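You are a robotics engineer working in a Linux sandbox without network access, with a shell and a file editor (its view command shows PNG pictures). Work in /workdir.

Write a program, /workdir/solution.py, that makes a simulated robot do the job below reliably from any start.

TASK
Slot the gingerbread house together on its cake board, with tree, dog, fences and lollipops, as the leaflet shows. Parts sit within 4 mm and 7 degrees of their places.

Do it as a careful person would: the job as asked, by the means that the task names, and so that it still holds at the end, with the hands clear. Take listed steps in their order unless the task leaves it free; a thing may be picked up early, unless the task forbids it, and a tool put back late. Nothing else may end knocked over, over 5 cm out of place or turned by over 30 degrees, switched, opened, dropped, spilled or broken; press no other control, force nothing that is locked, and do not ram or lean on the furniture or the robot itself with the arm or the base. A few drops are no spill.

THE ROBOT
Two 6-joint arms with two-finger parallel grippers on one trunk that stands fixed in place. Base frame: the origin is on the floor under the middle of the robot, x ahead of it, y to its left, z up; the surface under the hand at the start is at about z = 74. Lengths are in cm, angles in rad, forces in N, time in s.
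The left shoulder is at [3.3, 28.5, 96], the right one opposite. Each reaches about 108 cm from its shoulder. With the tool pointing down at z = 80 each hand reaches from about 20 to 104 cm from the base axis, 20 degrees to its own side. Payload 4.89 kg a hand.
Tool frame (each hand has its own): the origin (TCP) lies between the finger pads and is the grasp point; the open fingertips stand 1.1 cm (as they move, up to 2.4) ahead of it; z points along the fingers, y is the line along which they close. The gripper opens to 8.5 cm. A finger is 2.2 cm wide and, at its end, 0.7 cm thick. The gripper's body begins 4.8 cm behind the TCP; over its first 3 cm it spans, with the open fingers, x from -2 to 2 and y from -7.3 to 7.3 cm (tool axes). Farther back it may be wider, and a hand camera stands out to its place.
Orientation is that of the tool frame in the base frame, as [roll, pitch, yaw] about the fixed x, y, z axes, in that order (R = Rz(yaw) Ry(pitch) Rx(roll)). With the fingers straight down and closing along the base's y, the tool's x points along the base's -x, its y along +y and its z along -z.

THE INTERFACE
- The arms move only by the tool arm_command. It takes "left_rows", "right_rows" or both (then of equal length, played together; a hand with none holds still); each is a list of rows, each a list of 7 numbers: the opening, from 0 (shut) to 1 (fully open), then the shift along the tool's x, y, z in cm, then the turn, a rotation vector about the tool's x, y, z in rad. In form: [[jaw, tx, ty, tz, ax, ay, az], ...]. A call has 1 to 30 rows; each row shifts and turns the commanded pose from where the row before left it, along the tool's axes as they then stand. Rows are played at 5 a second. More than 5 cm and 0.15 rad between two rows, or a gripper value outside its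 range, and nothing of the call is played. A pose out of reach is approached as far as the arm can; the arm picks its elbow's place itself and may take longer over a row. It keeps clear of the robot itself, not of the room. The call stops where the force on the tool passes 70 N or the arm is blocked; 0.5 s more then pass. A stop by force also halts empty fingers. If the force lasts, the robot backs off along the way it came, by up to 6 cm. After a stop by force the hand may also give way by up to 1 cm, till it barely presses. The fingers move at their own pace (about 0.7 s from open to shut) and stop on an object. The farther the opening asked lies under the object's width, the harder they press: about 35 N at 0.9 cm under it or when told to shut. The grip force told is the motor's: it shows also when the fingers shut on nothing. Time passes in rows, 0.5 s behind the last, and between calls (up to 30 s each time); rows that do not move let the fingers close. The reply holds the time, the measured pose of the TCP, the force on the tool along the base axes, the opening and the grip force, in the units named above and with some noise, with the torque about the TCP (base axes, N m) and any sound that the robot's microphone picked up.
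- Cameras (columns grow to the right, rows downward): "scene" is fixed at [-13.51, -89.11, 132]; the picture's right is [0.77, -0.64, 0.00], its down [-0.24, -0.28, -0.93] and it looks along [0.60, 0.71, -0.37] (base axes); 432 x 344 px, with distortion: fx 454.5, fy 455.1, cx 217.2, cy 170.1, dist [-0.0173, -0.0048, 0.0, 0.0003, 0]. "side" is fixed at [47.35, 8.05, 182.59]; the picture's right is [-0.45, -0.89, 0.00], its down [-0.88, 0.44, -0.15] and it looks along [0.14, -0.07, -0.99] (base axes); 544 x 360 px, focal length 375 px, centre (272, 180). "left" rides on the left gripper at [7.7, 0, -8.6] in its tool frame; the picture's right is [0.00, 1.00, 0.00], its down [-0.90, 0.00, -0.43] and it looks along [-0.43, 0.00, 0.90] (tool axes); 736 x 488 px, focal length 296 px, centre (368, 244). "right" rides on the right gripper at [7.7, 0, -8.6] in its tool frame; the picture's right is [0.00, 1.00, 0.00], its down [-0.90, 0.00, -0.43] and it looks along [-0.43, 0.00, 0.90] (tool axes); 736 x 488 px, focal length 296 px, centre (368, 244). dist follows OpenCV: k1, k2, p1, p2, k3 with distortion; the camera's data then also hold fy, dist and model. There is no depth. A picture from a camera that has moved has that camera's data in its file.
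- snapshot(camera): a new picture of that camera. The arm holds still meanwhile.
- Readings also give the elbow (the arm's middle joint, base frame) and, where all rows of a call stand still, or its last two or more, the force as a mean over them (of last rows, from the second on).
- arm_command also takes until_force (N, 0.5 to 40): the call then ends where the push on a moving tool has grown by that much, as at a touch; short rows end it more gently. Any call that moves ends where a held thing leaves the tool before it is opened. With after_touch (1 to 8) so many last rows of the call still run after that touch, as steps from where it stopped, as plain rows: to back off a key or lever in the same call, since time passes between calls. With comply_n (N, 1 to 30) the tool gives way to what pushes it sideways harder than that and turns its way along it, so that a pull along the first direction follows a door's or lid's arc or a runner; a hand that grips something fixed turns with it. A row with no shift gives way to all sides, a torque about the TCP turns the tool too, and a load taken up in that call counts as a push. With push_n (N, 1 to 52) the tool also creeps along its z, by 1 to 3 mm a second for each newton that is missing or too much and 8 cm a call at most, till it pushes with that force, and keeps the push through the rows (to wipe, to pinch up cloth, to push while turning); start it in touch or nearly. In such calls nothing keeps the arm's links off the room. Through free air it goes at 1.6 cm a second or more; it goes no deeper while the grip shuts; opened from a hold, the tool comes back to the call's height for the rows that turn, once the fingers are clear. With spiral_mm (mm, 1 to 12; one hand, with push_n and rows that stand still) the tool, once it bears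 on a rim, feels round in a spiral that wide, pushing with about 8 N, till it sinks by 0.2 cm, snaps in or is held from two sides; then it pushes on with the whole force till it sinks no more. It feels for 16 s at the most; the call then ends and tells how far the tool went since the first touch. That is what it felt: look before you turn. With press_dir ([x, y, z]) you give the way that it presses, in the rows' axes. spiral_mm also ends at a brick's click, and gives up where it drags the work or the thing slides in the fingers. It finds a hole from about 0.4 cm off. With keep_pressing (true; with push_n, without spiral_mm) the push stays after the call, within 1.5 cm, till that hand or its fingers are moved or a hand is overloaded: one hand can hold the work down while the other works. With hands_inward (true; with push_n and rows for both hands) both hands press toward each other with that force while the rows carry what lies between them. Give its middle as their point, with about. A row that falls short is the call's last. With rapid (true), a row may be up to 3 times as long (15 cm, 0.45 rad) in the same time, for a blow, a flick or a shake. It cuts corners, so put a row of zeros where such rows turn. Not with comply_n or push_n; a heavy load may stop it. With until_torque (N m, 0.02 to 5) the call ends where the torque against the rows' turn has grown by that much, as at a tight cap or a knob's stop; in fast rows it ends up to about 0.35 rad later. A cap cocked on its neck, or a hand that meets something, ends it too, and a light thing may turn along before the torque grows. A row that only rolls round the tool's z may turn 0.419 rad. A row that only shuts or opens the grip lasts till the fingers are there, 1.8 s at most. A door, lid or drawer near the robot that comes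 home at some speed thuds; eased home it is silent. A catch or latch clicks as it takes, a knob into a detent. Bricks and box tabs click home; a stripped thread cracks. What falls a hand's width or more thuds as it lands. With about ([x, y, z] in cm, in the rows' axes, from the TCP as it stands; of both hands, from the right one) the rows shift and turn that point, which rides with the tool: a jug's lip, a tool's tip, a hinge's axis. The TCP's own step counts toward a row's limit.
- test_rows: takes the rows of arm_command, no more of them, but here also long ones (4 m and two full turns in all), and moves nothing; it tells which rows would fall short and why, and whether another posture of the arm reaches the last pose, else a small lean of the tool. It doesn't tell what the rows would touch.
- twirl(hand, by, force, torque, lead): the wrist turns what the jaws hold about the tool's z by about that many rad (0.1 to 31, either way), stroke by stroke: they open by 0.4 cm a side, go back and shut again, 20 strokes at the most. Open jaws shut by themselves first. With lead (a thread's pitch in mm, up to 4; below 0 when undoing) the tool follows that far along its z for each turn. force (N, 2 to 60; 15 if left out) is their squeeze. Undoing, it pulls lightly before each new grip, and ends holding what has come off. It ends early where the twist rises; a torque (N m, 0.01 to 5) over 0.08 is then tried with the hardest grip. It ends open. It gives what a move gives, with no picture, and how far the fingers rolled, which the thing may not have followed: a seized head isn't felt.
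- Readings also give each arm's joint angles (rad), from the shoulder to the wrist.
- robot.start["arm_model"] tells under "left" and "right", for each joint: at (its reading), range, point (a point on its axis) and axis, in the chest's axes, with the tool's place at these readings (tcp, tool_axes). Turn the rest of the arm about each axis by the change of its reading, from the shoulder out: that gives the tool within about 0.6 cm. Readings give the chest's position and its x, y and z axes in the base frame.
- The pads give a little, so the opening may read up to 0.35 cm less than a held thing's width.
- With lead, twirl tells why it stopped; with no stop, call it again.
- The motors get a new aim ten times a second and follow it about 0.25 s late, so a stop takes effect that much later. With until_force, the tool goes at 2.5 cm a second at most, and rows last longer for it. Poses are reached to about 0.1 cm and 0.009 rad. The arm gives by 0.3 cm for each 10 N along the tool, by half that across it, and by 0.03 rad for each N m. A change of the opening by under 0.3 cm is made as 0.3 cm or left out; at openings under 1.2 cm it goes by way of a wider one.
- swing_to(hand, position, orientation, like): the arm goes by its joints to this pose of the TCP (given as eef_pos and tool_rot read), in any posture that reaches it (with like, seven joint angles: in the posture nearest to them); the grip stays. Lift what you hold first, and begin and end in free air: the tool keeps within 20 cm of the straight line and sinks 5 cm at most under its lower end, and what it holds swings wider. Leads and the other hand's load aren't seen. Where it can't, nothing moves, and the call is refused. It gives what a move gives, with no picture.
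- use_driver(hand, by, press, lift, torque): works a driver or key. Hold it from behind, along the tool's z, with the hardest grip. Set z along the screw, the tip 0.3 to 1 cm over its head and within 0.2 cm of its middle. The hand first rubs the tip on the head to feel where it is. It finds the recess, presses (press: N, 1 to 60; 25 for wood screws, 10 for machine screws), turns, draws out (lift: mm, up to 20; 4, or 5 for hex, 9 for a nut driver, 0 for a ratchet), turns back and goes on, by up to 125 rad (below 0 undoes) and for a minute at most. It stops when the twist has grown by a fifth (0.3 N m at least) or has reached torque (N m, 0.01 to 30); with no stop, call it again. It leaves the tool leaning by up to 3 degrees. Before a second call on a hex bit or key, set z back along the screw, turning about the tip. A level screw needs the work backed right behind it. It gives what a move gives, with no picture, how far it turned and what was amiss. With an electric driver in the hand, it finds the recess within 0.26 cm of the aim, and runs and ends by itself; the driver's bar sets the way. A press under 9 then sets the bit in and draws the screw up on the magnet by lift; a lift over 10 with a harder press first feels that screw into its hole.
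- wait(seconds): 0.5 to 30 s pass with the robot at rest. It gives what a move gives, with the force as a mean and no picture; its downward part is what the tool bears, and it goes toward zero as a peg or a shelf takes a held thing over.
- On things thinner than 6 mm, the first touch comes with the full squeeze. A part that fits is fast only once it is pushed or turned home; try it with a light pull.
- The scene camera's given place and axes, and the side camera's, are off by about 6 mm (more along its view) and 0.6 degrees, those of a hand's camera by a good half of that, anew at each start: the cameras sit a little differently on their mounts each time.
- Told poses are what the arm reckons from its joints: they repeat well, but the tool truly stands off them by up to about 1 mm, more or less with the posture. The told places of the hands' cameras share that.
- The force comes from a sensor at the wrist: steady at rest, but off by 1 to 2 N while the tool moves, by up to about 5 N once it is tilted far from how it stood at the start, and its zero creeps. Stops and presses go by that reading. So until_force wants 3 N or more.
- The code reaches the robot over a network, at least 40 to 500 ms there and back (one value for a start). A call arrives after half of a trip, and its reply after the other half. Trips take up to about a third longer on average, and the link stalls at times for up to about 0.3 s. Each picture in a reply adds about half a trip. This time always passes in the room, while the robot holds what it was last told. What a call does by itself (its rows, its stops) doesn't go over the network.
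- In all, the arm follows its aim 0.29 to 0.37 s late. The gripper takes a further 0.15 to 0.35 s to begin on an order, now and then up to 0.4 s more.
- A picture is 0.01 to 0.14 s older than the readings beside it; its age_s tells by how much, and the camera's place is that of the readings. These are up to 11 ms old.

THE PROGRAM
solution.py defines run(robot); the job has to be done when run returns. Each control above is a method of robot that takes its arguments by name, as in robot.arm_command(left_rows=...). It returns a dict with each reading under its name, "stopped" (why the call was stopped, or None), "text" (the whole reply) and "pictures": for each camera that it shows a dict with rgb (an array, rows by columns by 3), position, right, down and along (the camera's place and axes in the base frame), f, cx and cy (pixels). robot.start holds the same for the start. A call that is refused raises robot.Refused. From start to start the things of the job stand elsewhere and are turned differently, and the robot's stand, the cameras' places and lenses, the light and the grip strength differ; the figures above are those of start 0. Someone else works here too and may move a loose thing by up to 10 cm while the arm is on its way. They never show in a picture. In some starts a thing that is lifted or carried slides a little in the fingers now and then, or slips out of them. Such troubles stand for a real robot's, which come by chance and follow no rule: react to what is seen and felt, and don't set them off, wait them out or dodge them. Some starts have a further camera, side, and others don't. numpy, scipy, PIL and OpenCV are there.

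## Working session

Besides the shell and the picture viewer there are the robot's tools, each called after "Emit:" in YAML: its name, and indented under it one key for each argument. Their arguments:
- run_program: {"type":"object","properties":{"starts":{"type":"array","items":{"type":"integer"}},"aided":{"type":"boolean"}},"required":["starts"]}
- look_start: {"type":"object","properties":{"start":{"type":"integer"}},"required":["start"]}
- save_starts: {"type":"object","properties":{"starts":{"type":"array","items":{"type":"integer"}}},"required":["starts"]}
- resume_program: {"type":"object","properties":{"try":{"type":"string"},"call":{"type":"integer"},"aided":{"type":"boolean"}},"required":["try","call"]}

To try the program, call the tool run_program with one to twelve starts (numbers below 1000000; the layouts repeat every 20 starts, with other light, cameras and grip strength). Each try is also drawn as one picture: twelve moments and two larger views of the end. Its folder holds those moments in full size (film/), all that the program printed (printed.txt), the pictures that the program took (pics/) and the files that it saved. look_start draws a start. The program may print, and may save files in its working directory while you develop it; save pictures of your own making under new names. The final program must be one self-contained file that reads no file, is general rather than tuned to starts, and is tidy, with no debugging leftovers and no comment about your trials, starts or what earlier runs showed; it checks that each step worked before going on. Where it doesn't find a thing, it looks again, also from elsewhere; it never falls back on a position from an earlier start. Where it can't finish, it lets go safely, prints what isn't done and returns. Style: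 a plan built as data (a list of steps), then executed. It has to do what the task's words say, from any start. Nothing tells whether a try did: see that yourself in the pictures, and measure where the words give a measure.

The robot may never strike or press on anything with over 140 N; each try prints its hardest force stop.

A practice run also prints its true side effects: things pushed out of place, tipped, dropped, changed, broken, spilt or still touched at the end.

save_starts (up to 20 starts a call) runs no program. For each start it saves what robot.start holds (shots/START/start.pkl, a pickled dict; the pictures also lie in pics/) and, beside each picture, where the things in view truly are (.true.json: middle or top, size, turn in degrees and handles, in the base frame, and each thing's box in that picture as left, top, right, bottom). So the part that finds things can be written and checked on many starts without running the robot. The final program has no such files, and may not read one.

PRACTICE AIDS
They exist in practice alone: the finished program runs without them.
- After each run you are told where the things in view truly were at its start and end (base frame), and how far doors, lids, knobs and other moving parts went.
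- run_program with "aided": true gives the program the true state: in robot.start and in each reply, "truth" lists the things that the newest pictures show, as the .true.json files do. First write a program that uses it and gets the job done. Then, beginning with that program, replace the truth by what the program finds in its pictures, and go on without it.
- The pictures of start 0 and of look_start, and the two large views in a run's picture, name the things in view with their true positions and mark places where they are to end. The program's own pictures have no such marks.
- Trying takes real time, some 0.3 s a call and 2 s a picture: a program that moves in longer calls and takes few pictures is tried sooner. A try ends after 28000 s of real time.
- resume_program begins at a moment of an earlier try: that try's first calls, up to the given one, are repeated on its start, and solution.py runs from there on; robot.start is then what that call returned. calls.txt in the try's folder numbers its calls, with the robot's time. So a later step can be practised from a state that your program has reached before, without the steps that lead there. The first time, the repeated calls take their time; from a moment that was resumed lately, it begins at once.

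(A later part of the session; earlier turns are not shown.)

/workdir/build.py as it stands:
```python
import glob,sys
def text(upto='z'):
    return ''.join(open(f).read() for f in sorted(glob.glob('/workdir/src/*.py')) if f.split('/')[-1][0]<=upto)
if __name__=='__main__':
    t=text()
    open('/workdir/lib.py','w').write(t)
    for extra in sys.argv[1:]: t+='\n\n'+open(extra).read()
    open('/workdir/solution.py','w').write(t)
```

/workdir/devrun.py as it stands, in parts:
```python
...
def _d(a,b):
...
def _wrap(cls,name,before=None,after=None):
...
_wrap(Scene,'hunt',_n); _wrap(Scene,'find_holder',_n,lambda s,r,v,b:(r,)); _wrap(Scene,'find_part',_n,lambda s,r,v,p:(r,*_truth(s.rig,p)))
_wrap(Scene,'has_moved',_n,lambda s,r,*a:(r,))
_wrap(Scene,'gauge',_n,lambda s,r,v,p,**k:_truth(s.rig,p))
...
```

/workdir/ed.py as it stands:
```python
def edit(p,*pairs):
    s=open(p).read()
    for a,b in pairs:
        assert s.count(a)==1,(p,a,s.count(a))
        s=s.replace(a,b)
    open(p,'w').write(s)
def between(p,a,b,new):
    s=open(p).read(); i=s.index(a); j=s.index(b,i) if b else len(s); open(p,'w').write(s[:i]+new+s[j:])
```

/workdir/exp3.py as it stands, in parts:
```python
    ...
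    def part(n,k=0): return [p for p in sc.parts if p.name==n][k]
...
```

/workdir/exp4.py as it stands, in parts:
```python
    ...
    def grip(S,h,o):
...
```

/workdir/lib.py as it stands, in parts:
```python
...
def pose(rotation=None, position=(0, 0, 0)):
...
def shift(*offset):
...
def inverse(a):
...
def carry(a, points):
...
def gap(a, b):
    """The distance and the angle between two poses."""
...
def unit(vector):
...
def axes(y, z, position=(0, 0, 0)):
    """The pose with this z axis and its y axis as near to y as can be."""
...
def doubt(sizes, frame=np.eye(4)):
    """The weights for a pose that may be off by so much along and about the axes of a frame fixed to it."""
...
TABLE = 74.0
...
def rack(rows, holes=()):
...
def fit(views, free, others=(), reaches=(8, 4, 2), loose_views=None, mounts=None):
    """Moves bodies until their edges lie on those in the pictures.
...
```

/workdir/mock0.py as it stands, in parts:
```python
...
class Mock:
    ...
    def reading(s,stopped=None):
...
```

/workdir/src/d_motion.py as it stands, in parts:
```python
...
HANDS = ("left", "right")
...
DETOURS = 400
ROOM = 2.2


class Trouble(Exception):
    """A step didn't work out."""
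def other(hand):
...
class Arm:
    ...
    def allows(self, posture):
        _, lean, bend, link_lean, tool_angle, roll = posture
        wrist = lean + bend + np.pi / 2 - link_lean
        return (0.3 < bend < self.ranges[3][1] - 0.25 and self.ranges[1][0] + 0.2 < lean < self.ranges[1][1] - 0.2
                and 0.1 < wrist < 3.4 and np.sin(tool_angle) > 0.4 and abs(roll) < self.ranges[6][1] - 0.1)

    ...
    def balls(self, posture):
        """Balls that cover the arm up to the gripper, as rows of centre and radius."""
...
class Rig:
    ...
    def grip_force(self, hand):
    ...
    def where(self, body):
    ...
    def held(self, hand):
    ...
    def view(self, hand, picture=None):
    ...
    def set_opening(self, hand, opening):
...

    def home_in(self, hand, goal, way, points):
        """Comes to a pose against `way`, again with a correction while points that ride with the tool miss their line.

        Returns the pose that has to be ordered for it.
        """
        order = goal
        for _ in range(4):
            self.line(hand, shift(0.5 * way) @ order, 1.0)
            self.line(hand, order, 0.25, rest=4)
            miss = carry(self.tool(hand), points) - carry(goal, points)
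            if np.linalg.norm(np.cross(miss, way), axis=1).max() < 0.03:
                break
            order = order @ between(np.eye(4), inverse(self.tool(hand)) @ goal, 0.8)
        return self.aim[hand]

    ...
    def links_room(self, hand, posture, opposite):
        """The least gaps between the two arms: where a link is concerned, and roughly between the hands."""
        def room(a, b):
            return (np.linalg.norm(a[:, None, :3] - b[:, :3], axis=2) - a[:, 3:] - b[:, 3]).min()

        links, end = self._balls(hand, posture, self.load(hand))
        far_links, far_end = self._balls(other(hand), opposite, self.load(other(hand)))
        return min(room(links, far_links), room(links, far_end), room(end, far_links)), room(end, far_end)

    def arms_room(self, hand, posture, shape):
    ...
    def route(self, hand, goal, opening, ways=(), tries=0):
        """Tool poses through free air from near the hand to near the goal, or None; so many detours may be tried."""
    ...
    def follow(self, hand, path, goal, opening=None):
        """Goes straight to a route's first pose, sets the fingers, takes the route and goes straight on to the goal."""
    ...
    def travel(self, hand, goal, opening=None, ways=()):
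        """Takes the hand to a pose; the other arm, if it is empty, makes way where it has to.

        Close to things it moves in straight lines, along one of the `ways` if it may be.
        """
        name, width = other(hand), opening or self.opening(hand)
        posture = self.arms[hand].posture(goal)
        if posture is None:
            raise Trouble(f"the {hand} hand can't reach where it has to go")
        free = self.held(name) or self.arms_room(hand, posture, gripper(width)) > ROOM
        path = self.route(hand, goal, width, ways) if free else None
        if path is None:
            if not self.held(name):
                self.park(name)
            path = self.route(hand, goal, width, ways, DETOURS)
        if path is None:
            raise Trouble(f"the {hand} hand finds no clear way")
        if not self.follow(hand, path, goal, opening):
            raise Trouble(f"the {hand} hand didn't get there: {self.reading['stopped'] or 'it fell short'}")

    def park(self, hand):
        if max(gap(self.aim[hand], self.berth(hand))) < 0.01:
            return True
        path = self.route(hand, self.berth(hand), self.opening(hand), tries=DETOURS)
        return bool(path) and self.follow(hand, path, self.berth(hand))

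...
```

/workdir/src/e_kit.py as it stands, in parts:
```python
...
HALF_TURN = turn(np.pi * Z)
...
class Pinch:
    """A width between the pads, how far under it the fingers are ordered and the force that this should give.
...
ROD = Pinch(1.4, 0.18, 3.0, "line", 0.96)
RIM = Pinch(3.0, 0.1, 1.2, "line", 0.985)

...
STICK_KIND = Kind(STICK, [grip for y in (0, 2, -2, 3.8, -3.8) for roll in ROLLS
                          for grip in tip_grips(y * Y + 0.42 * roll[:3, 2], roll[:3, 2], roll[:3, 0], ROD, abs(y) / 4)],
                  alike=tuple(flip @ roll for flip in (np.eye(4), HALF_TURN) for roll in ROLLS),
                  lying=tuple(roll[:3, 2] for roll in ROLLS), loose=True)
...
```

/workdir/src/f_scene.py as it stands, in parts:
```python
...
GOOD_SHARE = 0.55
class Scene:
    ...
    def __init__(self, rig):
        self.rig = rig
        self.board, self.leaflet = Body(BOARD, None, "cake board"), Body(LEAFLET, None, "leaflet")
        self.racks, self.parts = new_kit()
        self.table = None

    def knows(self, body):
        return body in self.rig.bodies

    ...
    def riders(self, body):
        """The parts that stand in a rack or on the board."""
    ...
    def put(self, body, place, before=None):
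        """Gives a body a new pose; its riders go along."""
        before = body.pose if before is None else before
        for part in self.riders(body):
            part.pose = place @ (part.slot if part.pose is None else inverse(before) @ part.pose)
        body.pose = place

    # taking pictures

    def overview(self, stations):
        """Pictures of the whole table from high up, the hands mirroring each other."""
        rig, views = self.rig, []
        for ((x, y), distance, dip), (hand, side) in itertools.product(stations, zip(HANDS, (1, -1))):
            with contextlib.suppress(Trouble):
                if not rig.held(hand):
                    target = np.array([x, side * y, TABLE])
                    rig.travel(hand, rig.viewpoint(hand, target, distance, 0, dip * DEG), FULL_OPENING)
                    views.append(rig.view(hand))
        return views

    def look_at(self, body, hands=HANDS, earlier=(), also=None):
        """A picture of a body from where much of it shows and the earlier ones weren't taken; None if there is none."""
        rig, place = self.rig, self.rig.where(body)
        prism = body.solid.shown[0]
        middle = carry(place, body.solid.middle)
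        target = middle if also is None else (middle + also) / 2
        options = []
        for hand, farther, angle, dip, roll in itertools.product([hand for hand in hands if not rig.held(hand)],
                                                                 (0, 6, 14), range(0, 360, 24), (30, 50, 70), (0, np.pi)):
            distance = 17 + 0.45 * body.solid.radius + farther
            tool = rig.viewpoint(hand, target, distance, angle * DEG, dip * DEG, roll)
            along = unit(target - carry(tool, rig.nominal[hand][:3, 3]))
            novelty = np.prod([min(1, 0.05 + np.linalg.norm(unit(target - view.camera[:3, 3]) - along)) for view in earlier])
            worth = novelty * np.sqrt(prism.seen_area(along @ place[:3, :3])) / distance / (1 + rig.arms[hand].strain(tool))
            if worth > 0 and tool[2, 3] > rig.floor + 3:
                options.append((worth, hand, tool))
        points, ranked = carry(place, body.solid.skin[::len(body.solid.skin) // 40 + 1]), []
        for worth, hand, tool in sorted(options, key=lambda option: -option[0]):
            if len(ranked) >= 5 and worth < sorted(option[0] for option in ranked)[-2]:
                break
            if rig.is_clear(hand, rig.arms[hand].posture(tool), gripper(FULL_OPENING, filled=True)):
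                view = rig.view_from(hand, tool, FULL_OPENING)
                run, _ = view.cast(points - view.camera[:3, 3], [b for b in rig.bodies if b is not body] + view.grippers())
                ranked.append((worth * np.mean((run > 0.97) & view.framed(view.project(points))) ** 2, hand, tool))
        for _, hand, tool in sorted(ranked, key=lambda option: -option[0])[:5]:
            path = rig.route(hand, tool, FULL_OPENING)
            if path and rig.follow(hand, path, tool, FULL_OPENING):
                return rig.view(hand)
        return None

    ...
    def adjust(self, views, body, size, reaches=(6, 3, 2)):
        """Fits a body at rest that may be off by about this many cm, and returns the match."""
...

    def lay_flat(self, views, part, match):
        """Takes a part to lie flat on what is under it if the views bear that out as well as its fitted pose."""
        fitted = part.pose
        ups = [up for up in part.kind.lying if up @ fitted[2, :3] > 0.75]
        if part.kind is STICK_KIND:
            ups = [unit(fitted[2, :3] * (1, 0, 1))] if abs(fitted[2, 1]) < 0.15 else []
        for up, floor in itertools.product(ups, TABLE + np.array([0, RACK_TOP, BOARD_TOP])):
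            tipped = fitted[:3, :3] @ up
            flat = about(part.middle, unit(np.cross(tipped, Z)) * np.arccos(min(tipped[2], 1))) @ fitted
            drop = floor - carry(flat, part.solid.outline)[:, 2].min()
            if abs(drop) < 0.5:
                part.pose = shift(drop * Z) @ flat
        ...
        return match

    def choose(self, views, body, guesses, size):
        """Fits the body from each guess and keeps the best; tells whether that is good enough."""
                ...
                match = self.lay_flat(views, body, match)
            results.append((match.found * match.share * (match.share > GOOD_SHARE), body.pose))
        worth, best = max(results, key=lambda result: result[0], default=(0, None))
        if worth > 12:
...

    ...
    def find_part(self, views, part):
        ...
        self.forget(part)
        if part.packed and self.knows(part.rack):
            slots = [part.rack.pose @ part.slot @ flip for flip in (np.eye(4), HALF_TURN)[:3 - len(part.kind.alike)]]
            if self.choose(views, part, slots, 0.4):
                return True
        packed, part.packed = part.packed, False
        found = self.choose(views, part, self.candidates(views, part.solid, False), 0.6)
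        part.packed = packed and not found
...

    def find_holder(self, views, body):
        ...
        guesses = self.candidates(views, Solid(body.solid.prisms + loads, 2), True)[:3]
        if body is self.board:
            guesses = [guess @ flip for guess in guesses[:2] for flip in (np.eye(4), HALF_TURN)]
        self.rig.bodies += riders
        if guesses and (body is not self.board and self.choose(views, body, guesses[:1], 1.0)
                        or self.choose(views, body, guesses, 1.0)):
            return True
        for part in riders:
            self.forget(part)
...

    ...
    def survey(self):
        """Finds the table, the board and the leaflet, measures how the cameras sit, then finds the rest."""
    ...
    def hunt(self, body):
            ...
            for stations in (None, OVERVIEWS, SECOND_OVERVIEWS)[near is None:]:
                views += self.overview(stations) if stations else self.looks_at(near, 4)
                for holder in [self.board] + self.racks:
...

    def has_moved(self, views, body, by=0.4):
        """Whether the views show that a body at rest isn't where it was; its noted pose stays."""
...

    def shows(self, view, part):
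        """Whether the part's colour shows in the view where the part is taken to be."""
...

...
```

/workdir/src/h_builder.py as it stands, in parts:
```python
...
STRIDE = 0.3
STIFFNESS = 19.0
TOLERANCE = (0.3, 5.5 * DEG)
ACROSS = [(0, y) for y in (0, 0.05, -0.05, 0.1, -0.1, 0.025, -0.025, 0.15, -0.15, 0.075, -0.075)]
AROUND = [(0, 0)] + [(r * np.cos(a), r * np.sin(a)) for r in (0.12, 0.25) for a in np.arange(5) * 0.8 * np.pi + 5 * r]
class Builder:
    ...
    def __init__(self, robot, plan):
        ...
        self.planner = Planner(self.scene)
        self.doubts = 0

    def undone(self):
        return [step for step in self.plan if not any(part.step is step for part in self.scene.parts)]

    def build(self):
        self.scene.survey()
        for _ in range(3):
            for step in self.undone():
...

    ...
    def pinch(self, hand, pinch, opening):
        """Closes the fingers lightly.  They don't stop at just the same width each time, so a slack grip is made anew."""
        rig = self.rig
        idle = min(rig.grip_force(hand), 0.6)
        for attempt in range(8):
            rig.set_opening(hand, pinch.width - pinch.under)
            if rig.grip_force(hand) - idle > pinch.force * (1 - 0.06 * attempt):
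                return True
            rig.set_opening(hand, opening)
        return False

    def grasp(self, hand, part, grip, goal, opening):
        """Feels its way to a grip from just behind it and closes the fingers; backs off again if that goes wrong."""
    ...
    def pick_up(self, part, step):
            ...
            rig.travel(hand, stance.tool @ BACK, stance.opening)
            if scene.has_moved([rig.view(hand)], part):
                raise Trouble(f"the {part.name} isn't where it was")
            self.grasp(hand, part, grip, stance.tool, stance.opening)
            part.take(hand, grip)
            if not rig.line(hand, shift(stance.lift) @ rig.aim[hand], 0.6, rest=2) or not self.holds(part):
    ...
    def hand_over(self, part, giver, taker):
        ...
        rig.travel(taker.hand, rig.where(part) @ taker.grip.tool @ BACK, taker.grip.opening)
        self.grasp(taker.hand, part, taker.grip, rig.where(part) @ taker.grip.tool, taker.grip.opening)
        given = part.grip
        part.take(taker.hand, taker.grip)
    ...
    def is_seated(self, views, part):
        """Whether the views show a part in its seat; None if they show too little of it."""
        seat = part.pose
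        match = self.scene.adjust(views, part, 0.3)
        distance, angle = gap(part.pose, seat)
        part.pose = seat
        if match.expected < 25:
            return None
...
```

```bash
cd /workdir; cat src/b_models.py; grep -n "^def \|^class \|^    def \|^[A-Z_]* *=" src/a_geometry.py; cat mock1.py
```

```text
# ------------------------------------------------- the kit and the gripper

TABLE = 74.0
THICK = 0.7
SLOT_DEPTH = 1.4
BOARD_TOP = 2.6
RACK_TOP = 2.0
RACK_DEPTH = 1.5
PITCH = 35 * DEG


def plate(*rings, tone="biscuit"):
    """A biscuit standing on the middle of its lower edge, its faces toward +y and -y."""
    return Solid([Prism(rings, -THICK / 2, THICK / 2, tone, UPRIGHT)], 0.3)


GABLE = plate(mirrored([(7.0, 0), (7.2, 0.3), (7.2, 8.16), (6.2, 8.86), (6.0, 8.4), (6.0, 5.0), (5.2, 5.0),
                        (5.2, 9.1), (5.05, 9.66), (4.1, 10.33), (4.58, 11.05), (4.56, 11.45), (4.02, 11.83),
                        (3.65, 11.72), (3.12, 11.02), (0, 13.2)]))
WALL = plate(mirrored([(0, 0), (3.4, 0), (3.6, 0.5), (3.6, 3.5), (4.4, 3.5), (4.4, 0.5), (4.6, 0), (5.7, 0),
                       (5.7, 7.0)]))
FORKED_HALF = plate(mirrored([(3.0, 0), (3.2, 0.3), (3.2, 2.2), (2.1, 4.0), (2.65, 4.0), (1.45, 6.4), (1.95, 6.4),
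                              (1.0, 8.4), (0.6, 8.4), (0.4, 7.9), (0.4, 5.2)]), tone="fir")
POINTED_HALF = plate(mirrored([(0, 3.8), (0.4, 3.8), (0.4, 0.5), (0.6, 0), (3.2, 0), (3.2, 0.7), (2.1, 2.5),
                               (2.65, 2.5), (1.45, 4.9), (1.95, 4.9), (0.75, 7.0), (1.2, 7.0), (0, 9.4)]), tone="fir")
DOG = plate([(-2.6, 0), (2.6, 0), (2.8, 0.3), (2.8, 1.6), (2.0, 1.6), (2.1, 3.8), (3.0, 5.1), (2.6, 5.3), (1.7, 4.4),
             (-0.8, 4.4), (-0.95, 5.6), (-1.3, 6.7), (-1.9, 6.0), (-3.4, 5.3), (-3.3, 4.6), (-2.2, 4.4), (-2.0, 1.6),
             (-2.8, 1.6), (-2.8, 0.3)], box(-1.1, 1.1, 1.6, 2.8))
FENCE = plate(mirrored([(2.6, 0), (2.8, 0.3), (2.8, 3.6), (1.93, 4.5), (0.96, 3.6), (0, 4.5)]))
ROOF = Solid([Prism([clipped(8.6, 12.8, 0.15), centred(0, 4, 1.3, 1.0), centred(0, -4, 1.3, 1.0)],
                    0, THICK, "biscuit"),
              Prism([circle(0, 0, 1.0)], THICK, 1.9), Prism([circle(0, 0, 0.7)], 1.9, 2.6)], 0.4)
STICK = Solid([Prism([circle(0, 0, 0.7)], -5.5, 5.5, "mint", UPRIGHT)])
LOLLIPOP_HEAD = 5.9


def lollipop(tone):
    """A lollipop standing on its tip, its faces toward +y and -y."""
    return Solid([Prism([circle(0, LOLLIPOP_HEAD, 1.48, 32)], -0.4, 0.4, tone, UPRIGHT),
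                  Prism([circle(0, 0, 0.3)], 0.0, 4.45, "stem"),
                  Prism([circle(0, LOLLIPOP_HEAD, 1.0, 8)], -0.5, 0.5, None, UPRIGHT)], 0.25)


HOUSE_X, FRONT_Y, BACK_Y = 6.0, -1.2, 6.8
BOARD_SLOTS = [(HOUSE_X, FRONT_Y, 14.5), (HOUSE_X, BACK_Y, 14.5), (-10.5, 5.2, 6.5), (-7.5, -2.2, 5.7),
               (-11.8, -8.2, 5.7), (-5.0, -8.2, 5.7)]
BOARD_HOLES = [(1.6, -7.8), (10.4, -7.8)]
BOARD_SWEETS = [(HOUSE_X, -4.4), (HOUSE_X, -6.8), (HOUSE_X, -9.2)]
BOARD = Solid([Prism([clipped(32, 21, 0.3)] + [centred(x, y, length, 0.75) for x, y, length in BOARD_SLOTS]
                     + [circle(x, y, 0.35, 12) for x, y in BOARD_HOLES], -SLOT_DEPTH, 0, "white", creases=True),
               Prism([clipped(32.6, 21.6, 0.3)], -BOARD_TOP, -SLOT_DEPTH)]
              + [Prism([circle(x, y, 0.9, 8)], 0, 0.2) for x, y in BOARD_SWEETS], 0.5)


def rack(rows, holes=()):
    rings = [centred(0, 0, 17, 20)] + [centred(0, y, 15.1, 0.82) for y in rows] + [circle(*h, 0.35, 12) for h in holes]
    return Solid([Prism(rings, -RACK_DEPTH, 0, "wood", creases=True),
                  Prism([centred(0, 0, 17, 20)], -RACK_TOP, -RACK_DEPTH)], 0.6)


HOUSE_ROWS, GARDEN_ROWS = (-7.5, -2.5, 2.5, 7.5), (-8.0, -4.0, 0.0, 4.0)
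HOUSE_RACK = rack(HOUSE_ROWS)
GARDEN_RACK = rack(GARDEN_ROWS, [(-4, 8), (4, 8)])

LEAFLET = Solid([Prism([[(0, 0), (19.3, 0), (16.0, 26.5), (14.5, 26.5)]], -21, 21, None, UPRIGHT)], 0.7)
SHEET = Solid([Prism([box(0, 30.2, -21, 21)], -0.1, 0, "paper", turn(-61.3 * DEG * Y)[:3, :3])], 1.0)

FULL_OPENING = 8.5


def fingertip(opening):
    """How far the fingertips stand ahead of the TCP."""
    return np.sqrt(33.05 - (opening / 2 - 0.55) ** 2) - 3.33


def link(a, b, radius):
    a, b = np.array(a), np.array(b)
    along = unit(b - a) * radius
    across = np.array([-along[1], along[0]])
    return [a - along / 2 + across, a - along, a - along / 2 - across,
            b + along / 2 - across, b + along, b + along / 2 + across]


@functools.lru_cache(None)
def _gripper(opening, margin, filled):
    y, tip = opening / 2, fingertip(opening)
    pivot, outer = np.array([y + 0.77, tip - 4.45]), np.array([y + 2.57, tip - 5.1])
    swing = np.arctan2(3.7, 4.4) - np.arctan2(pivot[0] - 1.32, pivot[1] + 7.76)
    knee = np.array([3.06, -8.36]) + 3.17 * np.array([np.cos(swing - 0.12), np.sin(swing - 0.12)])
    finger = [(box(y, y + 0.7 + margin, tip - 3.8, tip + margin), 1.1),
              ([(y + 0.6, tip - 0.6), (y + 1.1 + margin, tip - 0.6), (y + 1.5 + margin, tip - 1.3),
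                (y + 1.6 + margin, tip - 3.6), (y + 3.0 + margin, tip - 4.7), (y + 0.6, tip - 5.0)], 0.75),
              (link(pivot, (1.32, -7.76), 0.65 + margin), 1.95),
              (link(outer, knee, 0.6 + margin), 1.35),
              (link(knee, (3.06, -8.36), 0.65 + margin), 0.9)]
    prisms = [Prism([np.array(ring) * (side, 1)], -half - margin, half + margin, None, SIDEWAYS)
              for ring, half in finger for side in (1, -1)]
    prisms += [Prism([centred(0, 0, 6.0 + 2 * margin, 7.5)], -9.5, -6.5 + margin),
               Prism([circle(0, 0, 3.9, 12)], -20, -9.5)]
    if not margin:
        prisms += [Prism([box(6.3, 10.6, -2.2, 2.2)], -12.6, -7.9), Prism([box(3, 7, -1, 1)], -13.5, -10.5)]
    if filled:
        prisms += [Prism([centred(0, 0, 2.2, opening + 1)], -6.5, fingertip(0))]
    return Solid(prisms, 0.8)


def gripper(opening, margin=0.0, filled=False):
    """The gripper in its tool frame.

    With a margin it is widened and lacks its camera; filled, it takes in what the fingers sweep as they shut.
    """
    return _gripper(round(float(np.clip(opening, 0, FULL_OPENING)) * 5) / 5, margin, filled)
20:DEG = np.pi / 180
24:def pose(rotation=None, position=(0, 0, 0)):
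32:def shift(*offset):
36:def turn(vector):
40:def inverse(a):
44:def carry(a, points):
48:def rotation_vector(a):
58:def from_step(step):
63:def to_step(a):
67:def gap(a, b):
73:def is_near(a, b, distance, angle):
77:def between(a, b, share):
81:def about(point, vector):
86:def unit(vector):
90:def axes(y, z, position=(0, 0, 0)):
97:def turns(vectors):
104:def doubt(sizes, frame=np.eye(4)):
113:FLAT = np.eye(3)
114:UPRIGHT = np.column_stack([X, Z, -Y])
115:SIDEWAYS = np.column_stack([Y, Z, X])
118:def box(x0, x1, y0, y1):
122:def centred(x, y, length, width):
126:def circle(x, y, radius, corners=16):
132:def mirrored(half):
137:def clipped(length, width, corner):
142:class Prism:
145:    def __init__(self, rings, low, high, tone=None, basis=FLAT, creases=False):
157:    def moved(self, offset):
161:    def _inside(self, points):
167:    def distance(self, points, within):
183:    def first_hit(self, origin, rays):
203:    def edges(self, spacing):
224:    def filling(self):
230:    def seen_area(self, directions):
238:class Solid:
241:    def __init__(self, prisms, spacing=0.35):
254:    def distance(self, points, within=3.0):
259:class Body:
271:    def middle(self):
274:    def level_doubt(self, *sizes):
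279:def clearance(first, first_pose, second, second_pose, within=3.0):
import sys,time,lib
from mock0 import *
from dv import truth_bodies
def setup(n):
    robot=Mock(n); T=robot.start['truth']
    def survey(s):
        B=truth_bodies(T); s.board.pose=B['cake board'].pose; s.racks[0].pose=B['garden rack'].pose; s.racks[1].pose=B['house rack'].pose
        s.leaflet.pose=pickle.load(open('leaflets.pkl','rb'))[n%20]
        s.table=cv2.convexHull(np.float32([(40,-62),(40,62),(125,62),(125,-62)]))
        roofs=[B['roof panel'].pose,B["roof panel'"].pose]
        s.rig.bodies=[s.board,s.leaflet]+s.racks
        for p in s.parts:
            if p.rack: p.pose=p.rack.pose@p.slot
            elif 'roof' in p.name: p.pose=roofs.pop()
            s.rig.bodies+=[p]*(p.pose is not None)
        for p in s.parts:
            if p.pose is None:
                t=[t for t in T if t['name']==p.name][0]; best=[]
                for yaw in (0,180,90,270):
                    for sg in (1,-1):
                        if 'stick' in p.name:
                            if yaw%180: continue
                            P=shift(t['centre'])@turn((t['yaw']+yaw)*DEG*Z)@turn(sg*t['tilt']*DEG*X)
                        else:
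                            if yaw%180: continue
                            P=shift(t['centre'])@turn((t['yaw']+yaw)*DEG*Z)@turn(sg*t['tilt']*DEG*X)@shift(0,0,-3.7)
                        best.append((min(min(clearance(p.solid,P,b.solid,b.pose,.0) for b in s.rig.bodies),carry(P,p.solid.skin)[:,2].min()-74),len(best),P))
                p.pose=max(best)[2]; s.rig.bodies.append(p)
    Scene.survey=survey
    Scene.choose=lambda *a,**k:True
    Scene.has_moved=lambda *a,**k:False
    Scene.adjust=lambda *a,**k:Match(100,100)
    Scene.gauge=lambda *a,**k:None
    Builder.holds=lambda *a:True
    Builder.pinch=lambda s,h,p,o:s.rig.set_opening(h,p.width) or True
    return robot
def desc(s): return f"{s.hand[0]}{'' if s.place is None else '/%d'%np.degrees(np.arccos(-s.tool[2,2].clip(-1,1)))}:{s.cost:.1f}+{s.crowding or 0:.1f}"
Scene.line_up=lambda *a,**k:None
old=Planner.course
def stances(s,part,step):
    r=old(s,part,step); c=r[1]
    if c and sys._getframe(1).f_code.co_name=='pick_up' and (r[0] is not step or len(c)>2 or c[0].hand!=c[1].hand or sum(x.cost+(x.crowding or 0) for x in c)>3.5): print(f' {part.name[:6]}[',' '.join(map(desc,c)),']',end='',sep='')
    return r
Planner.course=stances
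if __name__=='__main__':
    for n in map(int,sys.argv[1:]):
        t=time.time(); robot=setup(n); lib.ATTEMPTS=6; print('START',n,end=''); run(robot); print(f'calls {robot.calls} pics {robot.pics} sim {robot.r["time"]:.0f} cpu {time.time()-t:.0f}',flush=True)
```

```bash
cd /workdir; sed -n 1,112p src/a_geometry.py; sed -n 256,286p src/a_geometry.py; cat summ.py; cat mock0.py; cat t18.py
```

```text
"""Slots a gingerbread house together on its cake board with two arms.

Every thing on the table has a solid model.  The models are fitted to the edges
in the hand cameras' pictures, and the same models are used to choose grips and
paths that keep clear.  The job is the list PLAN at the end of the file.
Lengths are in cm, angles in rad; poses are 4 x 4 matrices.
"""
import contextlib
import functools
import itertools
from dataclasses import dataclass, field, replace

import cv2
import numpy as np
from scipy.linalg import block_diag
from scipy.spatial.transform import Rotation

# ------------------------------------------------------------------ poses

DEG = np.pi / 180
X, Y, Z = np.eye(3)


def pose(rotation=None, position=(0, 0, 0)):
    result = np.eye(4)
    if rotation is not None:
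        result[:3, :3] = rotation
    result[:3, 3] = position
    return result


def shift(*offset):
    return pose(None, offset[0] if len(offset) == 1 else offset)


def turn(vector):
    return pose(cv2.Rodrigues(np.asarray(vector, float))[0])


def inverse(a):
    return np.linalg.inv(a)


def carry(a, points):
    return np.asarray(points, float) @ a[:3, :3].T + a[:3, 3]


def rotation_vector(a):
    m = a[:3, :3]
    sine = np.array([m[2, 1] - m[1, 2], m[0, 2] - m[2, 0], m[1, 0] - m[0, 1]]) / 2
    cosine = (np.trace(m) - 1) / 2
    if cosine < -0.999:
        return cv2.Rodrigues(np.ascontiguousarray(m))[0].ravel()
    size = np.linalg.norm(sine)
    return sine if size < 1e-9 else sine / size * np.arctan2(size, cosine)


def from_step(step):
    """The pose for a shift and a rotation vector, given as six numbers."""
    return shift(step[:3]) @ turn(step[3:])


def to_step(a):
    return np.r_[a[:3, 3], rotation_vector(a)]


def gap(a, b):
    """The distance and the angle between two poses."""
    step = to_step(inverse(a) @ b)
    return np.linalg.norm(step[:3]), np.linalg.norm(step[3:])


def is_near(a, b, distance, angle):
    return max(np.divide(gap(a, b), (distance, angle))) < 1


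def between(a, b, share):
    return a @ from_step(share * to_step(inverse(a) @ b))


def about(point, vector):
    """A turn about an axis through the given point."""
    return shift(point) @ turn(vector) @ shift(-np.asarray(point, float))


def unit(vector):
    return vector / np.maximum(np.linalg.norm(vector, axis=-1, keepdims=True), 1e-12)


def axes(y, z, position=(0, 0, 0)):
    """The pose with this z axis and its y axis as near to y as can be."""
    z = unit(np.asarray(z, float))
    x = unit(np.cross(y, z))
    return pose(np.column_stack([x, np.cross(z, x), z]), position)


def turns(vectors):
    """The poses for many rotation vectors."""
    result = np.tile(np.eye(4), (len(vectors), 1, 1))
    result[:, :3, :3] = Rotation.from_rotvec(vectors).as_matrix()
    return result


def doubt(sizes, frame=np.eye(4)):
    """The weights for a pose that may be off by so much along and about the axes of a frame fixed to it."""
    back = frame[:3, :3].T
    scaled = np.block([[back, back @ np.cross(frame[:3, 3], np.eye(3))], [0 * back, back]]) / np.c_[list(sizes)]
    return scaled.T @ scaled


# ----------------------------------------------------------------- solids



@dataclass(eq=False)
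class Body:
    """A solid somewhere: in the base frame, or in the tool frame of the hand that holds it.

    Between the fingers a soft thing is squashed to a share of its size.
    """
    solid: Solid
    pose: np.ndarray
    name: str = ""
    hand: str = None
    squash: float = field(default=1.0, kw_only=True)

    @property
    def middle(self):
        return carry(self.pose, self.solid.middle)

    def level_doubt(self, *sizes):
        """The doubt along and about the base's axes, at the body's middle."""
        return doubt(sizes, inverse(self.pose) @ shift(self.middle))


def clearance(first, first_pose, second, second_pose, within=3.0):
    """The gap between two solids, told exactly up to `within`; below zero they overlap."""
    relative = inverse(second_pose) @ first_pose
    apart = np.linalg.norm(carry(relative, first.middle) - second.middle) - first.radius - second.radius
    if apart > within:
        return within
    return min(within, second.distance(carry(relative, first.skin), within).min(),
               first.distance(carry(inverse(relative), second.skin), within).min())
import sys,re,glob
for run in sys.argv[1:]:
  for d in sorted(glob.glob(f'runs/{run}')):
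    L=open(d+'/trace.txt').read().split('\n'); print(d[5:]); out=[]; cur=None
    for i,l in enumerate(L):
        m=re.match(r'\[(\d+)\] carry_out (.*) t=',l)
        if m: cur=dict(n=m.group(2)[:6],c=int(m.group(1)),g=None,rows=0,sets=0,tr=0,grip=''); out.append(cur)
        if not cur: continue
        if 'gauge' in l and cur['g'] is None:
            for k in L[i+1:i+6]:
                m=re.search(r'fit \[.*?\] (?!cake).*?=(\S+) \[(.*?)\]\[(.*?)\]',k)
                if m:
                    t=[float(x) for x in m.group(2).split()]; r=[float(x) for x in m.group(3).split()]
                    cur['g']=f"{m.group(1)}({t[0]:.1f},{t[2]:.1f},{max(r,key=abs):.0f})"; break
        if re.match(r'    [ -]\d',l): cur['rows']+=1
        if ' set_in' in l: cur['sets']+=1
        if 'recover' in l: cur['tr']+=1
    print('  '+' | '.join(f"{c['n']} {c['g']} r{c['rows']}"+(f" S{c['sets']}" if c['sets']>1 else '')+(f" T{c['tr']}" if c['tr'] else '') for c in out))
import pickle,glob,json,copy,sys
from lib import *
def truth_of(s):
    T={}
    for f in sorted(glob.glob(f'/workdir/shots/{s}/pics/*.true.json')):
        j=json.load(open(f))
        for t in (j if isinstance(j,list) else j['things']): T.setdefault((t['name'],tuple(t['centre'])),t)
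    return list(T.values())
def rpy(R): return [np.arctan2(R[2,1],R[2,2]),-np.arcsin(np.clip(R[2,0],-1,1)),np.arctan2(R[1,0],R[0,0])]
class Mock:
    class Refused(Exception): pass
    def __init__(s,n):
        s.start=pickle.load(open(f'/workdir/shots/{n}/start.pkl','rb')); s.start['truth']=truth_of(n)
        s.r={k:v for k,v in s.start.items() if k not in('pictures','arm_model')}
        s.T={h:from_reading(s.r[h+'_eef_pos'],s.r[h+'_tool_rot']) for h in HANDS}
        s.M={h:inverse(s.T[h])@Rig._camera(s.start['pictures'][h]) for h in HANDS}; s.calls=0; s.pics=0
    def reading(s,stopped=None):
        for h in HANDS: s.r[h+'_eef_pos']=list(s.T[h][:3,3]); s.r[h+'_tool_rot']=rpy(s.T[h])
        s.r['stopped']=stopped; return dict(s.r)
    def arm_command(s,left_rows=(),right_rows=(),**o):
        s.calls+=1
        for h,rows in(('left',left_rows),('right',right_rows)):
            assert len(rows)<=30
            for w in rows:
                assert 0<=w[0]<=1 and np.linalg.norm(w[1:4])<=5 and np.linalg.norm(w[4:])<=.15
                s.T[h]=s.T[h]@from_step(np.array(w[1:])); s.r[h+'_grip_width']=w[0]*8.5; s.r['time']+=.2
        return s.reading()
    def snapshot(s,camera):
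        s.pics+=1; p=dict(s.start['pictures'][camera]); C=s.T[camera]@s.M[camera]
        p.update(position=C[:3,3],right=C[:3,0],down=C[:3,1],along=C[:3,2]); return {'pictures':{camera:p}}
import sys
from dv import *
def scene_for(V,k):
    sc=Scene.__new__(Scene); sc.rig=type('R',(),{})(); sc.board,sc.leaflet=Body(BOARD,V[k].all[0].pose,'cake board'),Body(LEAFLET,None,'leaflet')
    sc.racks,sc.parts=new_kit(); sc.rig.bodies=[sc.board]; return sc
def tr(V,body):
    key={'wall':'gingerbread wall','dog':'gingerbread dog','fence':'gingerbread fence'}.get(body.name,body.name)
    T=[t for n in range(20) for t in V[n].log['truth'] or [] if t['name']==key]
    if not T or body.pose is None: return None
    t=min(T,key=lambda t:np.linalg.norm(body.middle-t['centre'])); return (body.middle-t['centre']).round(2),t['tilt']
if __name__=='__main__':
  for run in sys.argv[1:]:
    V,M=replay(run); sc=scene_for(V,21); vs=V[0:20]; t0=time.time()
    sc.table=table_outline(vs[:10]); sc.find_leaflet(vs[:10]); print(run,'leaflet',sc.leaflet.middle,np.degrees(to_step(sc.leaflet.pose)[5]).round(1),tr(V,sc.leaflet),round(time.time()-t0))
    for r in sc.racks: sc.find_holder(vs,r)
    for p in sc.parts:
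        ok=sc.find_part(vs,p)
        if p.kind.loose or not ok: print('  ',p.name,ok,tr(V,p),p.pose[2,:3] if ok else '',sc.adjust(vs,p,.1) if ok else '')
    print(time.time()-t0)
```

```bash
cd /workdir; cp -r src /tmp/src_before; python3 - <<'EOF'
from ed import *
# ---- scene
edit('src/f_scene.py',
("""        self.table = None

""","""        self.table = None
        self.random = np.random.default_rng(0)

"""),
('''    def overview(self, stations):
        """Pictures of the whole table from high up, the hands mirroring each other."""
''','''    def overview(self, stations, scatter=0.0):
        """Pictures of the whole table from high up, the hands mirroring each other to within so many cm."""
'''),
("""                    target = np.array([x, side * y, TABLE])
""","""                    target = np.array([x, side * y, TABLE]) + self.random.uniform(-scatter, scatter, 3) * (1, 1, 0)
"""),
("""        options = []
        for hand, farther, angle, dip, roll in itertools.product([hand for hand in hands if not rig.held(hand)],
                                                                 (0, 6, 14), range(0, 360, 24), (30, 50, 70), (0, np.pi)):
""","""        options, angles = [], np.arange(0, 360, 24) + self.random.uniform(0, 24)
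        for hand, farther, angle, dip, roll in itertools.product([hand for hand in hands if not rig.held(hand)],
                                                                 (0, 6, 14), angles, (30, 50, 70), (0, np.pi)):
"""),
("""        fitted = part.pose
        ups = [up for up in part.kind.lying if up @ fitted[2, :3] > 0.75]
        if part.kind is STICK_KIND:
            ups = [unit(fitted[2, :3] * (1, 0, 1))] if abs(fitted[2, 1]) < 0.15 else []
""","""        if part.kind is STICK_KIND:
            along = part.pose[:3, 1]
            part.pose = axes(along, Z - along[2] * along, part.pose[:3, 3])
        fitted = part.pose
        ups = [up for up in part.kind.lying if up @ fitted[2, :3] > (0.985 if part.kind is STICK_KIND else 0.75)]
"""),
("""    def lay_flat(self""",'''    def trial(self, views, body, size):
        """The match and the pose that `adjust` would come to; the noted pose stays."""
        before = body.pose
        match, place = self.adjust(views, body, size), body.pose
        self.put(body, before)
        return match, place

    def lay_flat(self'''),
("""            results.append((match.found * match.share * (match.share > GOOD_SHARE), body.pose))
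""","""            matches = [match] + [self.trial(views, part, 0.4)[0] for part in self.riders(body)]
            results.append((sum(m.found * m.share for m in matches) * (match.share > GOOD_SHARE), body.pose))
"""),
("""        if part.packed and self.knows(part.rack):
            slots = [part.rack.pose @ part.slot @ flip for flip in (np.eye(4), HALF_TURN)[:3 - len(part.kind.alike)]]
            if self.choose(views, part, slots, 0.4):
                return True
        packed, part.packed = part.packed, False
""","""        packed, part.packed = part.packed, True
        if self.knows(part.rack):
            slots = [part.rack.pose @ part.slot @ flip for flip in (np.eye(4), HALF_TURN)[:3 - len(part.kind.alike)]]
            if self.choose(views, part, slots, 0.4):
                return True
        part.packed = False
"""),
("""        if body is self.board:
            guesses = [guess @ flip for guess in guesses[:2] for flip in (np.eye(4), HALF_TURN)]
        self.rig.bodies += riders
        if guesses and (body is not self.board and self.choose(views, body, guesses[:1], 1.0)
                        or self.choose(views, body, guesses, 1.0)):
            return True
""","""        self.rig.bodies += riders
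        for guess in guesses:
            if self.choose(views, body, [guess, guess @ HALF_TURN], 1.0):
                return True
"""),
("self.overview(stations) if stations","self.overview(stations, 4) if stations"),
("""        before = body.pose
        match = self.adjust(views, body, 0.3)
        moved = np.linalg.norm(carry(before, body.solid.middle) - body.middle) > by
        self.put(body, before)
""","""        match, place = self.trial(views, body, 0.3)
        moved = np.linalg.norm(carry(place, body.solid.middle) - body.middle) > by
"""),
("""    def shows(self""",'''    def sighted(self, view, part):
        """Where a part is to the hand that is about to grip it, by that hand's own view."""
        before, place = part.pose, self.rig.where(part)
        sizes = (0.1, 0.1, 0.1, 0.01, 0.01, 0.01) if part.hand else (0.12, 0.12, 0.02, 0.005, 0.005, 0.015)
        level = inverse(place) @ shift(carry(place, part.solid.middle))
        if fit([view], {part: doubt(sizes, level)}, self.rig.bodies, (8, 4, 2))[part].share > 0.5:
            place = self.rig.where(part)
        part.pose = before
        return place

    def shows(self'''),
)
# ---- builder
edit('src/h_builder.py',
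("""        self.doubts = 0

    def undone""","""        self.doubts = 0
        self.strength = {}

    def undone"""),
("""        self.scene.survey()
""","""        self.strength = {hand: self.rig.full_grip(hand) for hand in HANDS}
        self.scene.survey()
"""),
("""        idle = min(rig.grip_force(hand), 0.6)
        for attempt in range(8):
            rig.set_opening(hand, pinch.width - pinch.under)
            if rig.grip_force(hand) - idle > pinch.force * (1 - 0.06 * attempt):
                return True
            rig.set_opening(hand, opening)
""","""        idle, slack = min(rig.grip_force(hand), 0.6), 0
        wanted = pinch.force * min(self.strength[hand] / USUAL_STRENGTH, 1)
        for attempt in range(8):
            rig.set_opening(hand, pinch.width - pinch.under - 0.05 * (slack // 2))
            force = rig.grip_force(hand) - idle
            if force > wanted * (1 - 0.06 * attempt):
                return True
            slack += force < 0.4 * wanted
            rig.set_opening(hand, opening)
"""),
("STIFFNESS = 19.0\n","STIFFNESS = 19.0\nUSUAL_STRENGTH = 33.0\n"),
("""            if scene.has_moved([rig.view(hand)], part):
                raise Trouble(f"the {part.name} isn't where it was")
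            self.grasp(hand, part, grip, stance.tool, stance.opening)
""","""            view = rig.view(hand)
            if scene.has_moved([view], part):
                raise Trouble(f"the {part.name} isn't where it was")
            self.grasp(hand, part, grip, scene.sighted(view, part) @ grip.tool, stance.opening)
"""),
("""        self.grasp(taker.hand, part, taker.grip, rig.where(part) @ taker.grip.tool, taker.grip.opening)
""","""        place = self.scene.sighted(rig.view(taker.hand), part)
        self.grasp(taker.hand, part, taker.grip, place @ taker.grip.tool, taker.grip.opening)
"""),
("""        seat = part.pose
        match = self.scene.adjust(views, part, 0.3)
        distance, angle = gap(part.pose, seat)
        part.pose = seat
""","""        match, place = self.scene.trial(views, part, 0.3)
        distance, angle = gap(place, part.pose)
"""),
)
edit('src/e_kit.py',("RIM = Pinch(3.0, 0.1, 1.2, \"line\", 0.985)","RIM = Pinch(3.0, 0.2, 3.0, \"line\", 0.975)"))
edit('src/i_plan.py',("14.21","14.11"))
edit('src/d_motion.py',
("self.ranges[1][0] + 0.2 < lean <","-0.6 < lean <"),
("""    def home_in(self""",'''    def full_grip(self, hand):
        """The force with which the empty fingers shut; a light grip is a share of that."""
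        opening = self.order[hand]
        self.set_opening(hand, 0)
        force = self.grip_force(hand)
        self.set_opening(hand, opening)
        return force

    def home_in(self'''),
("""        return min(room(links, far_links), room(links, far_end), room(end, far_links)), room(end, far_end)
""","""        for balls in (links, far_links):
            balls[:15, 3] += ARM_MARGIN
        return min(room(links, far_links), room(links, far_end), room(end, far_links)), room(end, far_end)
"""),
("ROOM = 2.2\n","ROOM = 2.2\nARM_MARGIN = 2.0\n"),
)
between('src/d_motion.py',"        path = self.route(hand, goal, width, ways) if free else None","    def park(self",'''        path = self.route(hand, goal, width, ways) if free else None
        if path and self.follow(hand, path, goal, opening):
            return
        if not self.held(name):
            self.park(name)
        path = self.route(hand, goal, width, ways, DETOURS)
        if path is None:
            raise Trouble(f"the {hand} hand finds no clear way")
        if not self.follow(hand, path, goal, opening):
            raise Trouble(f"the {hand} hand didn't get there: {self.reading['stopped'] or 'it fell short'}")

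''')
EOF
grep -n "start\[\"pictures\"\]" src/*.py; cat exp6.py | head -40
```

```text
src/d_motion.py:121:        self.nominal = {hand: inverse(self.tool(hand)) @ self._camera(robot.start["pictures"][hand]) for hand in HANDS}
src/d_motion.py:159:        return View(hand, picture or self.robot.start["pictures"][hand], tools, openings, self.mounts[hand])
src/f_scene.py:211:        views = [rig.view(hand, rig.robot.start["pictures"][hand]) for hand in HANDS]
def run(robot): main(_Robot(robot))
def main(robot):
    b=Builder(robot,PLAN); r=b.rig; sc=b.scene
    for h in HANDS:
        r.set_opening(h,0); print(h,'shut',r.opening(h),r.grip_force(h)); r.set_opening(h,8.5)
    sc.survey()
    def go(p):
        sc.locate(p)
        S=[s for s in b.planner.stances(p.kind.grips,[p.pose],3*Z) if s.grip.firm and b.planner.crowding(p,s)<9][0]; h=S.hand
        r.park(other(h)); r.travel(h,S.tool@BACK,S.opening)
        r.line(h,S.tool,.5,rest=4,until_force=5); return S,h
    def out(S,h):
        r.set_opening(h,S.opening); r.line(h,r.aim[h]@BACK,1)
    for k in (2,4,5):
        p=sc.parts[k]
        try: S,h=go(p)
        except (IndexError,Trouble) as e: print(p.name,'skip',e); continue
        for seq in ((.62,),(.9,.62),(1.25,.62),(.8,.62),(.95,.62,'ramp'),(1.6,1.28,.95,.62,'ramp')):
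            res=[]
            for n in range(8):
                r.line(h,S.tool@shift(0,.3*(-1)**n,0),rest=3); fs=[]
                if seq[-1]=='ramp':
                    r.reading=robot.arm_command(**{h+'_rows':[[o/8.5,0,0,0,0,0,0] for o in seq[:-1] for _ in range(2)]+[[.62/8.5,0,0,0,0,0,0]]*4}); fs.append(f"{r.grip_force(h):.0f}")
                else:
                    for o in seq: r.set_opening(h,o); fs.append(f"{r.grip_force(h):.0f}")
                res.append('>'.join(fs)+f"({r.opening(h)})"*(n<2)); r.set_opening(h,S.opening)
            print(k,p.name[:6],seq,*res)
        r.line(h,S.tool,rest=3); out(S,h)
    for h in HANDS: r.park(h)
```

```bash
cd /workdir; cat runs/0{17,18,19,20}*/trace.txt | grep -a "cmd " | sed 's/.*w [0-9.]* | //' | cut -c1-150 | sed 's/[0-9.]\+/N/g' | sort | uniq -c | sort -rn | head -20; grep -ah "SHORT" runs/020*/trace.txt | cut -c1-100 | head -5;  grep -ah "TROUBLE" runs/020*/trace.txt | sed 's/^\[[0-9]*\] *//' | sort | uniq -c | sort -rn | head -20
```

```text
     16  | right joints allow a turn about the tool's z of: [N, -N]
     10  | left joints allow a turn about the tool's z of: [N, -N]
      5 stopped in row N (right hand): the force on the tool changed | 
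      3 stopped in row N (right hand): the force on the tool change | 
      2 stopped in row N (right hand): the held thing left the tool; | 
      2 stopped in row N (left hand): the force on the tool changed | 
      1 stopped in row N (left hand): the held thing left the tool;  | 
      1  | left joints allow a turn about the tool's z of: [N, -N] heard: thud
[291]   SHORT left [-0.12 -0.52 0.3 ][-0.3 -0.2 -0.3] [ 0.1  2.6 -0.3] 2 () {'rest': 4}  0.8] right_
[366]  SHORT left [-0.21 -0.38 0.44][ 0.3 -0.1 0.1] [-0.7  0.6 -0.7] 5 () {} 756, -2.723] right_cont
[595]   SHORT right [-0.4 -0.38 0.29][-0. -0.1 0.2] [0.5 0.2 0.6] 2 () {} ] right_contact_force: [0.
[367]   SHORT right [ 1.75 -1.04 0.02][-0.7 0.6 1.6] [ 0.9 -0.2 -1.7] 44 (None,) {'rest': 1} es: [0.
[370]   SHORT right [-1.94 1.14 0.06][  1.3  1.3 -160.4] [ 0.6  0.6 -1.7] 33 (None,) {'rest': 1} -1.
     18 TROUBLE the yellow lollipop can't be made out in the fingers
     14 TROUBLE the forked tree half wasn't found
     10 TROUBLE the right hand didn't get there: it fell short
      6 TROUBLE the roof panel wasn't found
      3 TROUBLE the window gable doesn't go in
      3 TROUBLE the left hand didn't get hold of the red lollipop
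      2 TROUBLE the right hand didn't get hold of the red lollipop
      2 TROUBLE the right hand didn't get hold of the forked tree half
      2 TROUBLE the red lollipop can't be made out in the fingers
      1 TROUBLE the yellow lollipop hasn't gone home
      1 TROUBLE the wall has slid in the fingers
      1 TROUBLE the roof panel can't be set in
      1 TROUBLE the roof panel can't be made out
      1 TROUBLE the right hand met something on its way to the red lollipop
      1 TROUBLE the right hand didn't get hold of the yellow lollipop
      1 TROUBLE the red lollipop hasn't gone home
      1 TROUBLE the red lollipop can't be set in
      1 TROUBLE the peppermint stick can't be set in
      1 TROUBLE the left arm can't make way
      1 TROUBLE the forked tree half hasn't gone home
```

```bash
cd /workdir; python3 - <<'EOF'
from ed import *
between('src/d_motion.py',"        if path and self.follow(hand, path, goal, opening):\n            return\n","    def park(self",'''        arrived = path and self.follow(hand, path, goal, opening)
        if not arrived and not (path and self.reading["stopped"]):
            if not self.held(name):
                self.park(name)
            path = self.route(hand, goal, width, ways, DETOURS)
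            if path is None:
                raise Trouble(f"the {hand} hand finds no clear way")
            arrived = self.follow(hand, path, goal, opening)
        if not arrived:
            raise Trouble(f"the {hand} hand didn't get there: {self.reading['stopped'] or 'it fell short'}")

''')
edit('mock1.py',("Scene.line_up=lambda *a,**k:None\n","Scene.line_up=lambda *a,**k:None\nScene.sighted=lambda s,v,p:s.rig.where(p)\n"))
edit('devrun.py',("_wrap(Scene,'has_moved'","_wrap(Rig,'full_grip',None,lambda s,r,h:(r,)); _wrap(Scene,'sighted',None,lambda s,r,v,p:(_d(s.rig.where(p),r),))\n_wrap(Scene,'has_moved'"))
EOF
python3 build.py devrun.py; (timeout 550 python3 mock1.py 0 1 2 3 4 5 6 7 8 9 > m0.txt 2>&1 &) ; timeout 550 python3 mock1.py 10 11 12 13 14 15 16 17 18 19 > m1.txt 2>&1; cat m0.txt m1.txt
```

```text
START 0 pepper[r/29:1.7+2.0 r/14:1.6+1.6] red lo[r/36:1.1+1.9 r/54:2.2+0.0] yellow[r/14:0.9+1.2 r/66:3.6+0.0]The gingerbread house is finished.
calls 498 pics 151 sim 1109 cpu 116
START 1 pepper[r/0:0.1+1.7 r/0:0.0+2.0] red lo[r/54:2.1+1.9 r/36:1.4+0.0] yellow[l/36:1.6+1.9 l/56:2.7+0.0]The gingerbread house is finished.
calls 520 pics 152 sim 1185 cpu 124
START 2 pepper[r/0:0.2+1.3 r/0:0.1+2.0] red lo[r/0:0.2+1.9 r/0:0.0+1.9 l/36:1.0+1.9 l/54:2.1+0.0] red lo[l/36:1.0+1.9 l/54:2.1+0.0] yellow[r/0:0.0+1.9 r/0:0.2+1.9 l/36:0.9+1.9 l/54:2.0+0.0] yellow[l/36:0.9+1.9 l/54:2.0+0.0]The gingerbread house is finished.
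calls 528 pics 164 sim 1216 cpu 160
START 3 red lo[r/36:2.2+1.9 r/63:3.9+0.0] yellow[r/54:2.7+1.9 r/36:1.4+0.0]The gingerbread house is finished.
calls 523 pics 152 sim 1200 cpu 126
START 10 pepper[r/14:0.5+1.3 r/15:0.5+1.6] red lo[r/25:2.4+1.9 r/25:1.5+1.9 r/25:0.5+1.9 r/65:3.0+0.0] red lo[r/25:0.5+1.9 r/65:3.0+0.0] yellow[r/36:1.9+1.9 r/63:4.0+0.0]The gingerbread house is finished.
calls 611 pics 180 sim 1449 cpu 194
START 11 roof p[r/29:2.4+0.0 r/31:2.3+0.0] pepper[r/0:0.1+1.3 r/0:0.1+2.0] red lo[r/0:0.0+1.9 r/0:0.0+1.9 r/45:1.4+1.9 r/45:1.7+0.0] red lo[r/45:1.4+1.9 r/45:1.7+0.0] yellow[r/45:1.5+1.9 r/45:1.7+0.0]The gingerbread house is finished.
calls 523 pics 158 sim 1215 cpu 145
START 12 wall[l/38:3.1+0.0 r/18:2.3+0.0] roof p[r/45:4.8+0.0 r/21:4.2+0.0] pepper[r/0:1.0+1.9 r/0:1.1+2.0] red lo[r/0:2.2+1.9 r/0:2.2+1.9 r/36:1.0+1.9 r/54:2.2+0.0] red lo[r/36:1.0+1.9 r/54:2.2+0.0] yellow[r/36:1.0+1.9 r/54:2.1+0.0]The gingerbread house is finished.
calls 532 pics 162 sim 1211 cpu 138
```

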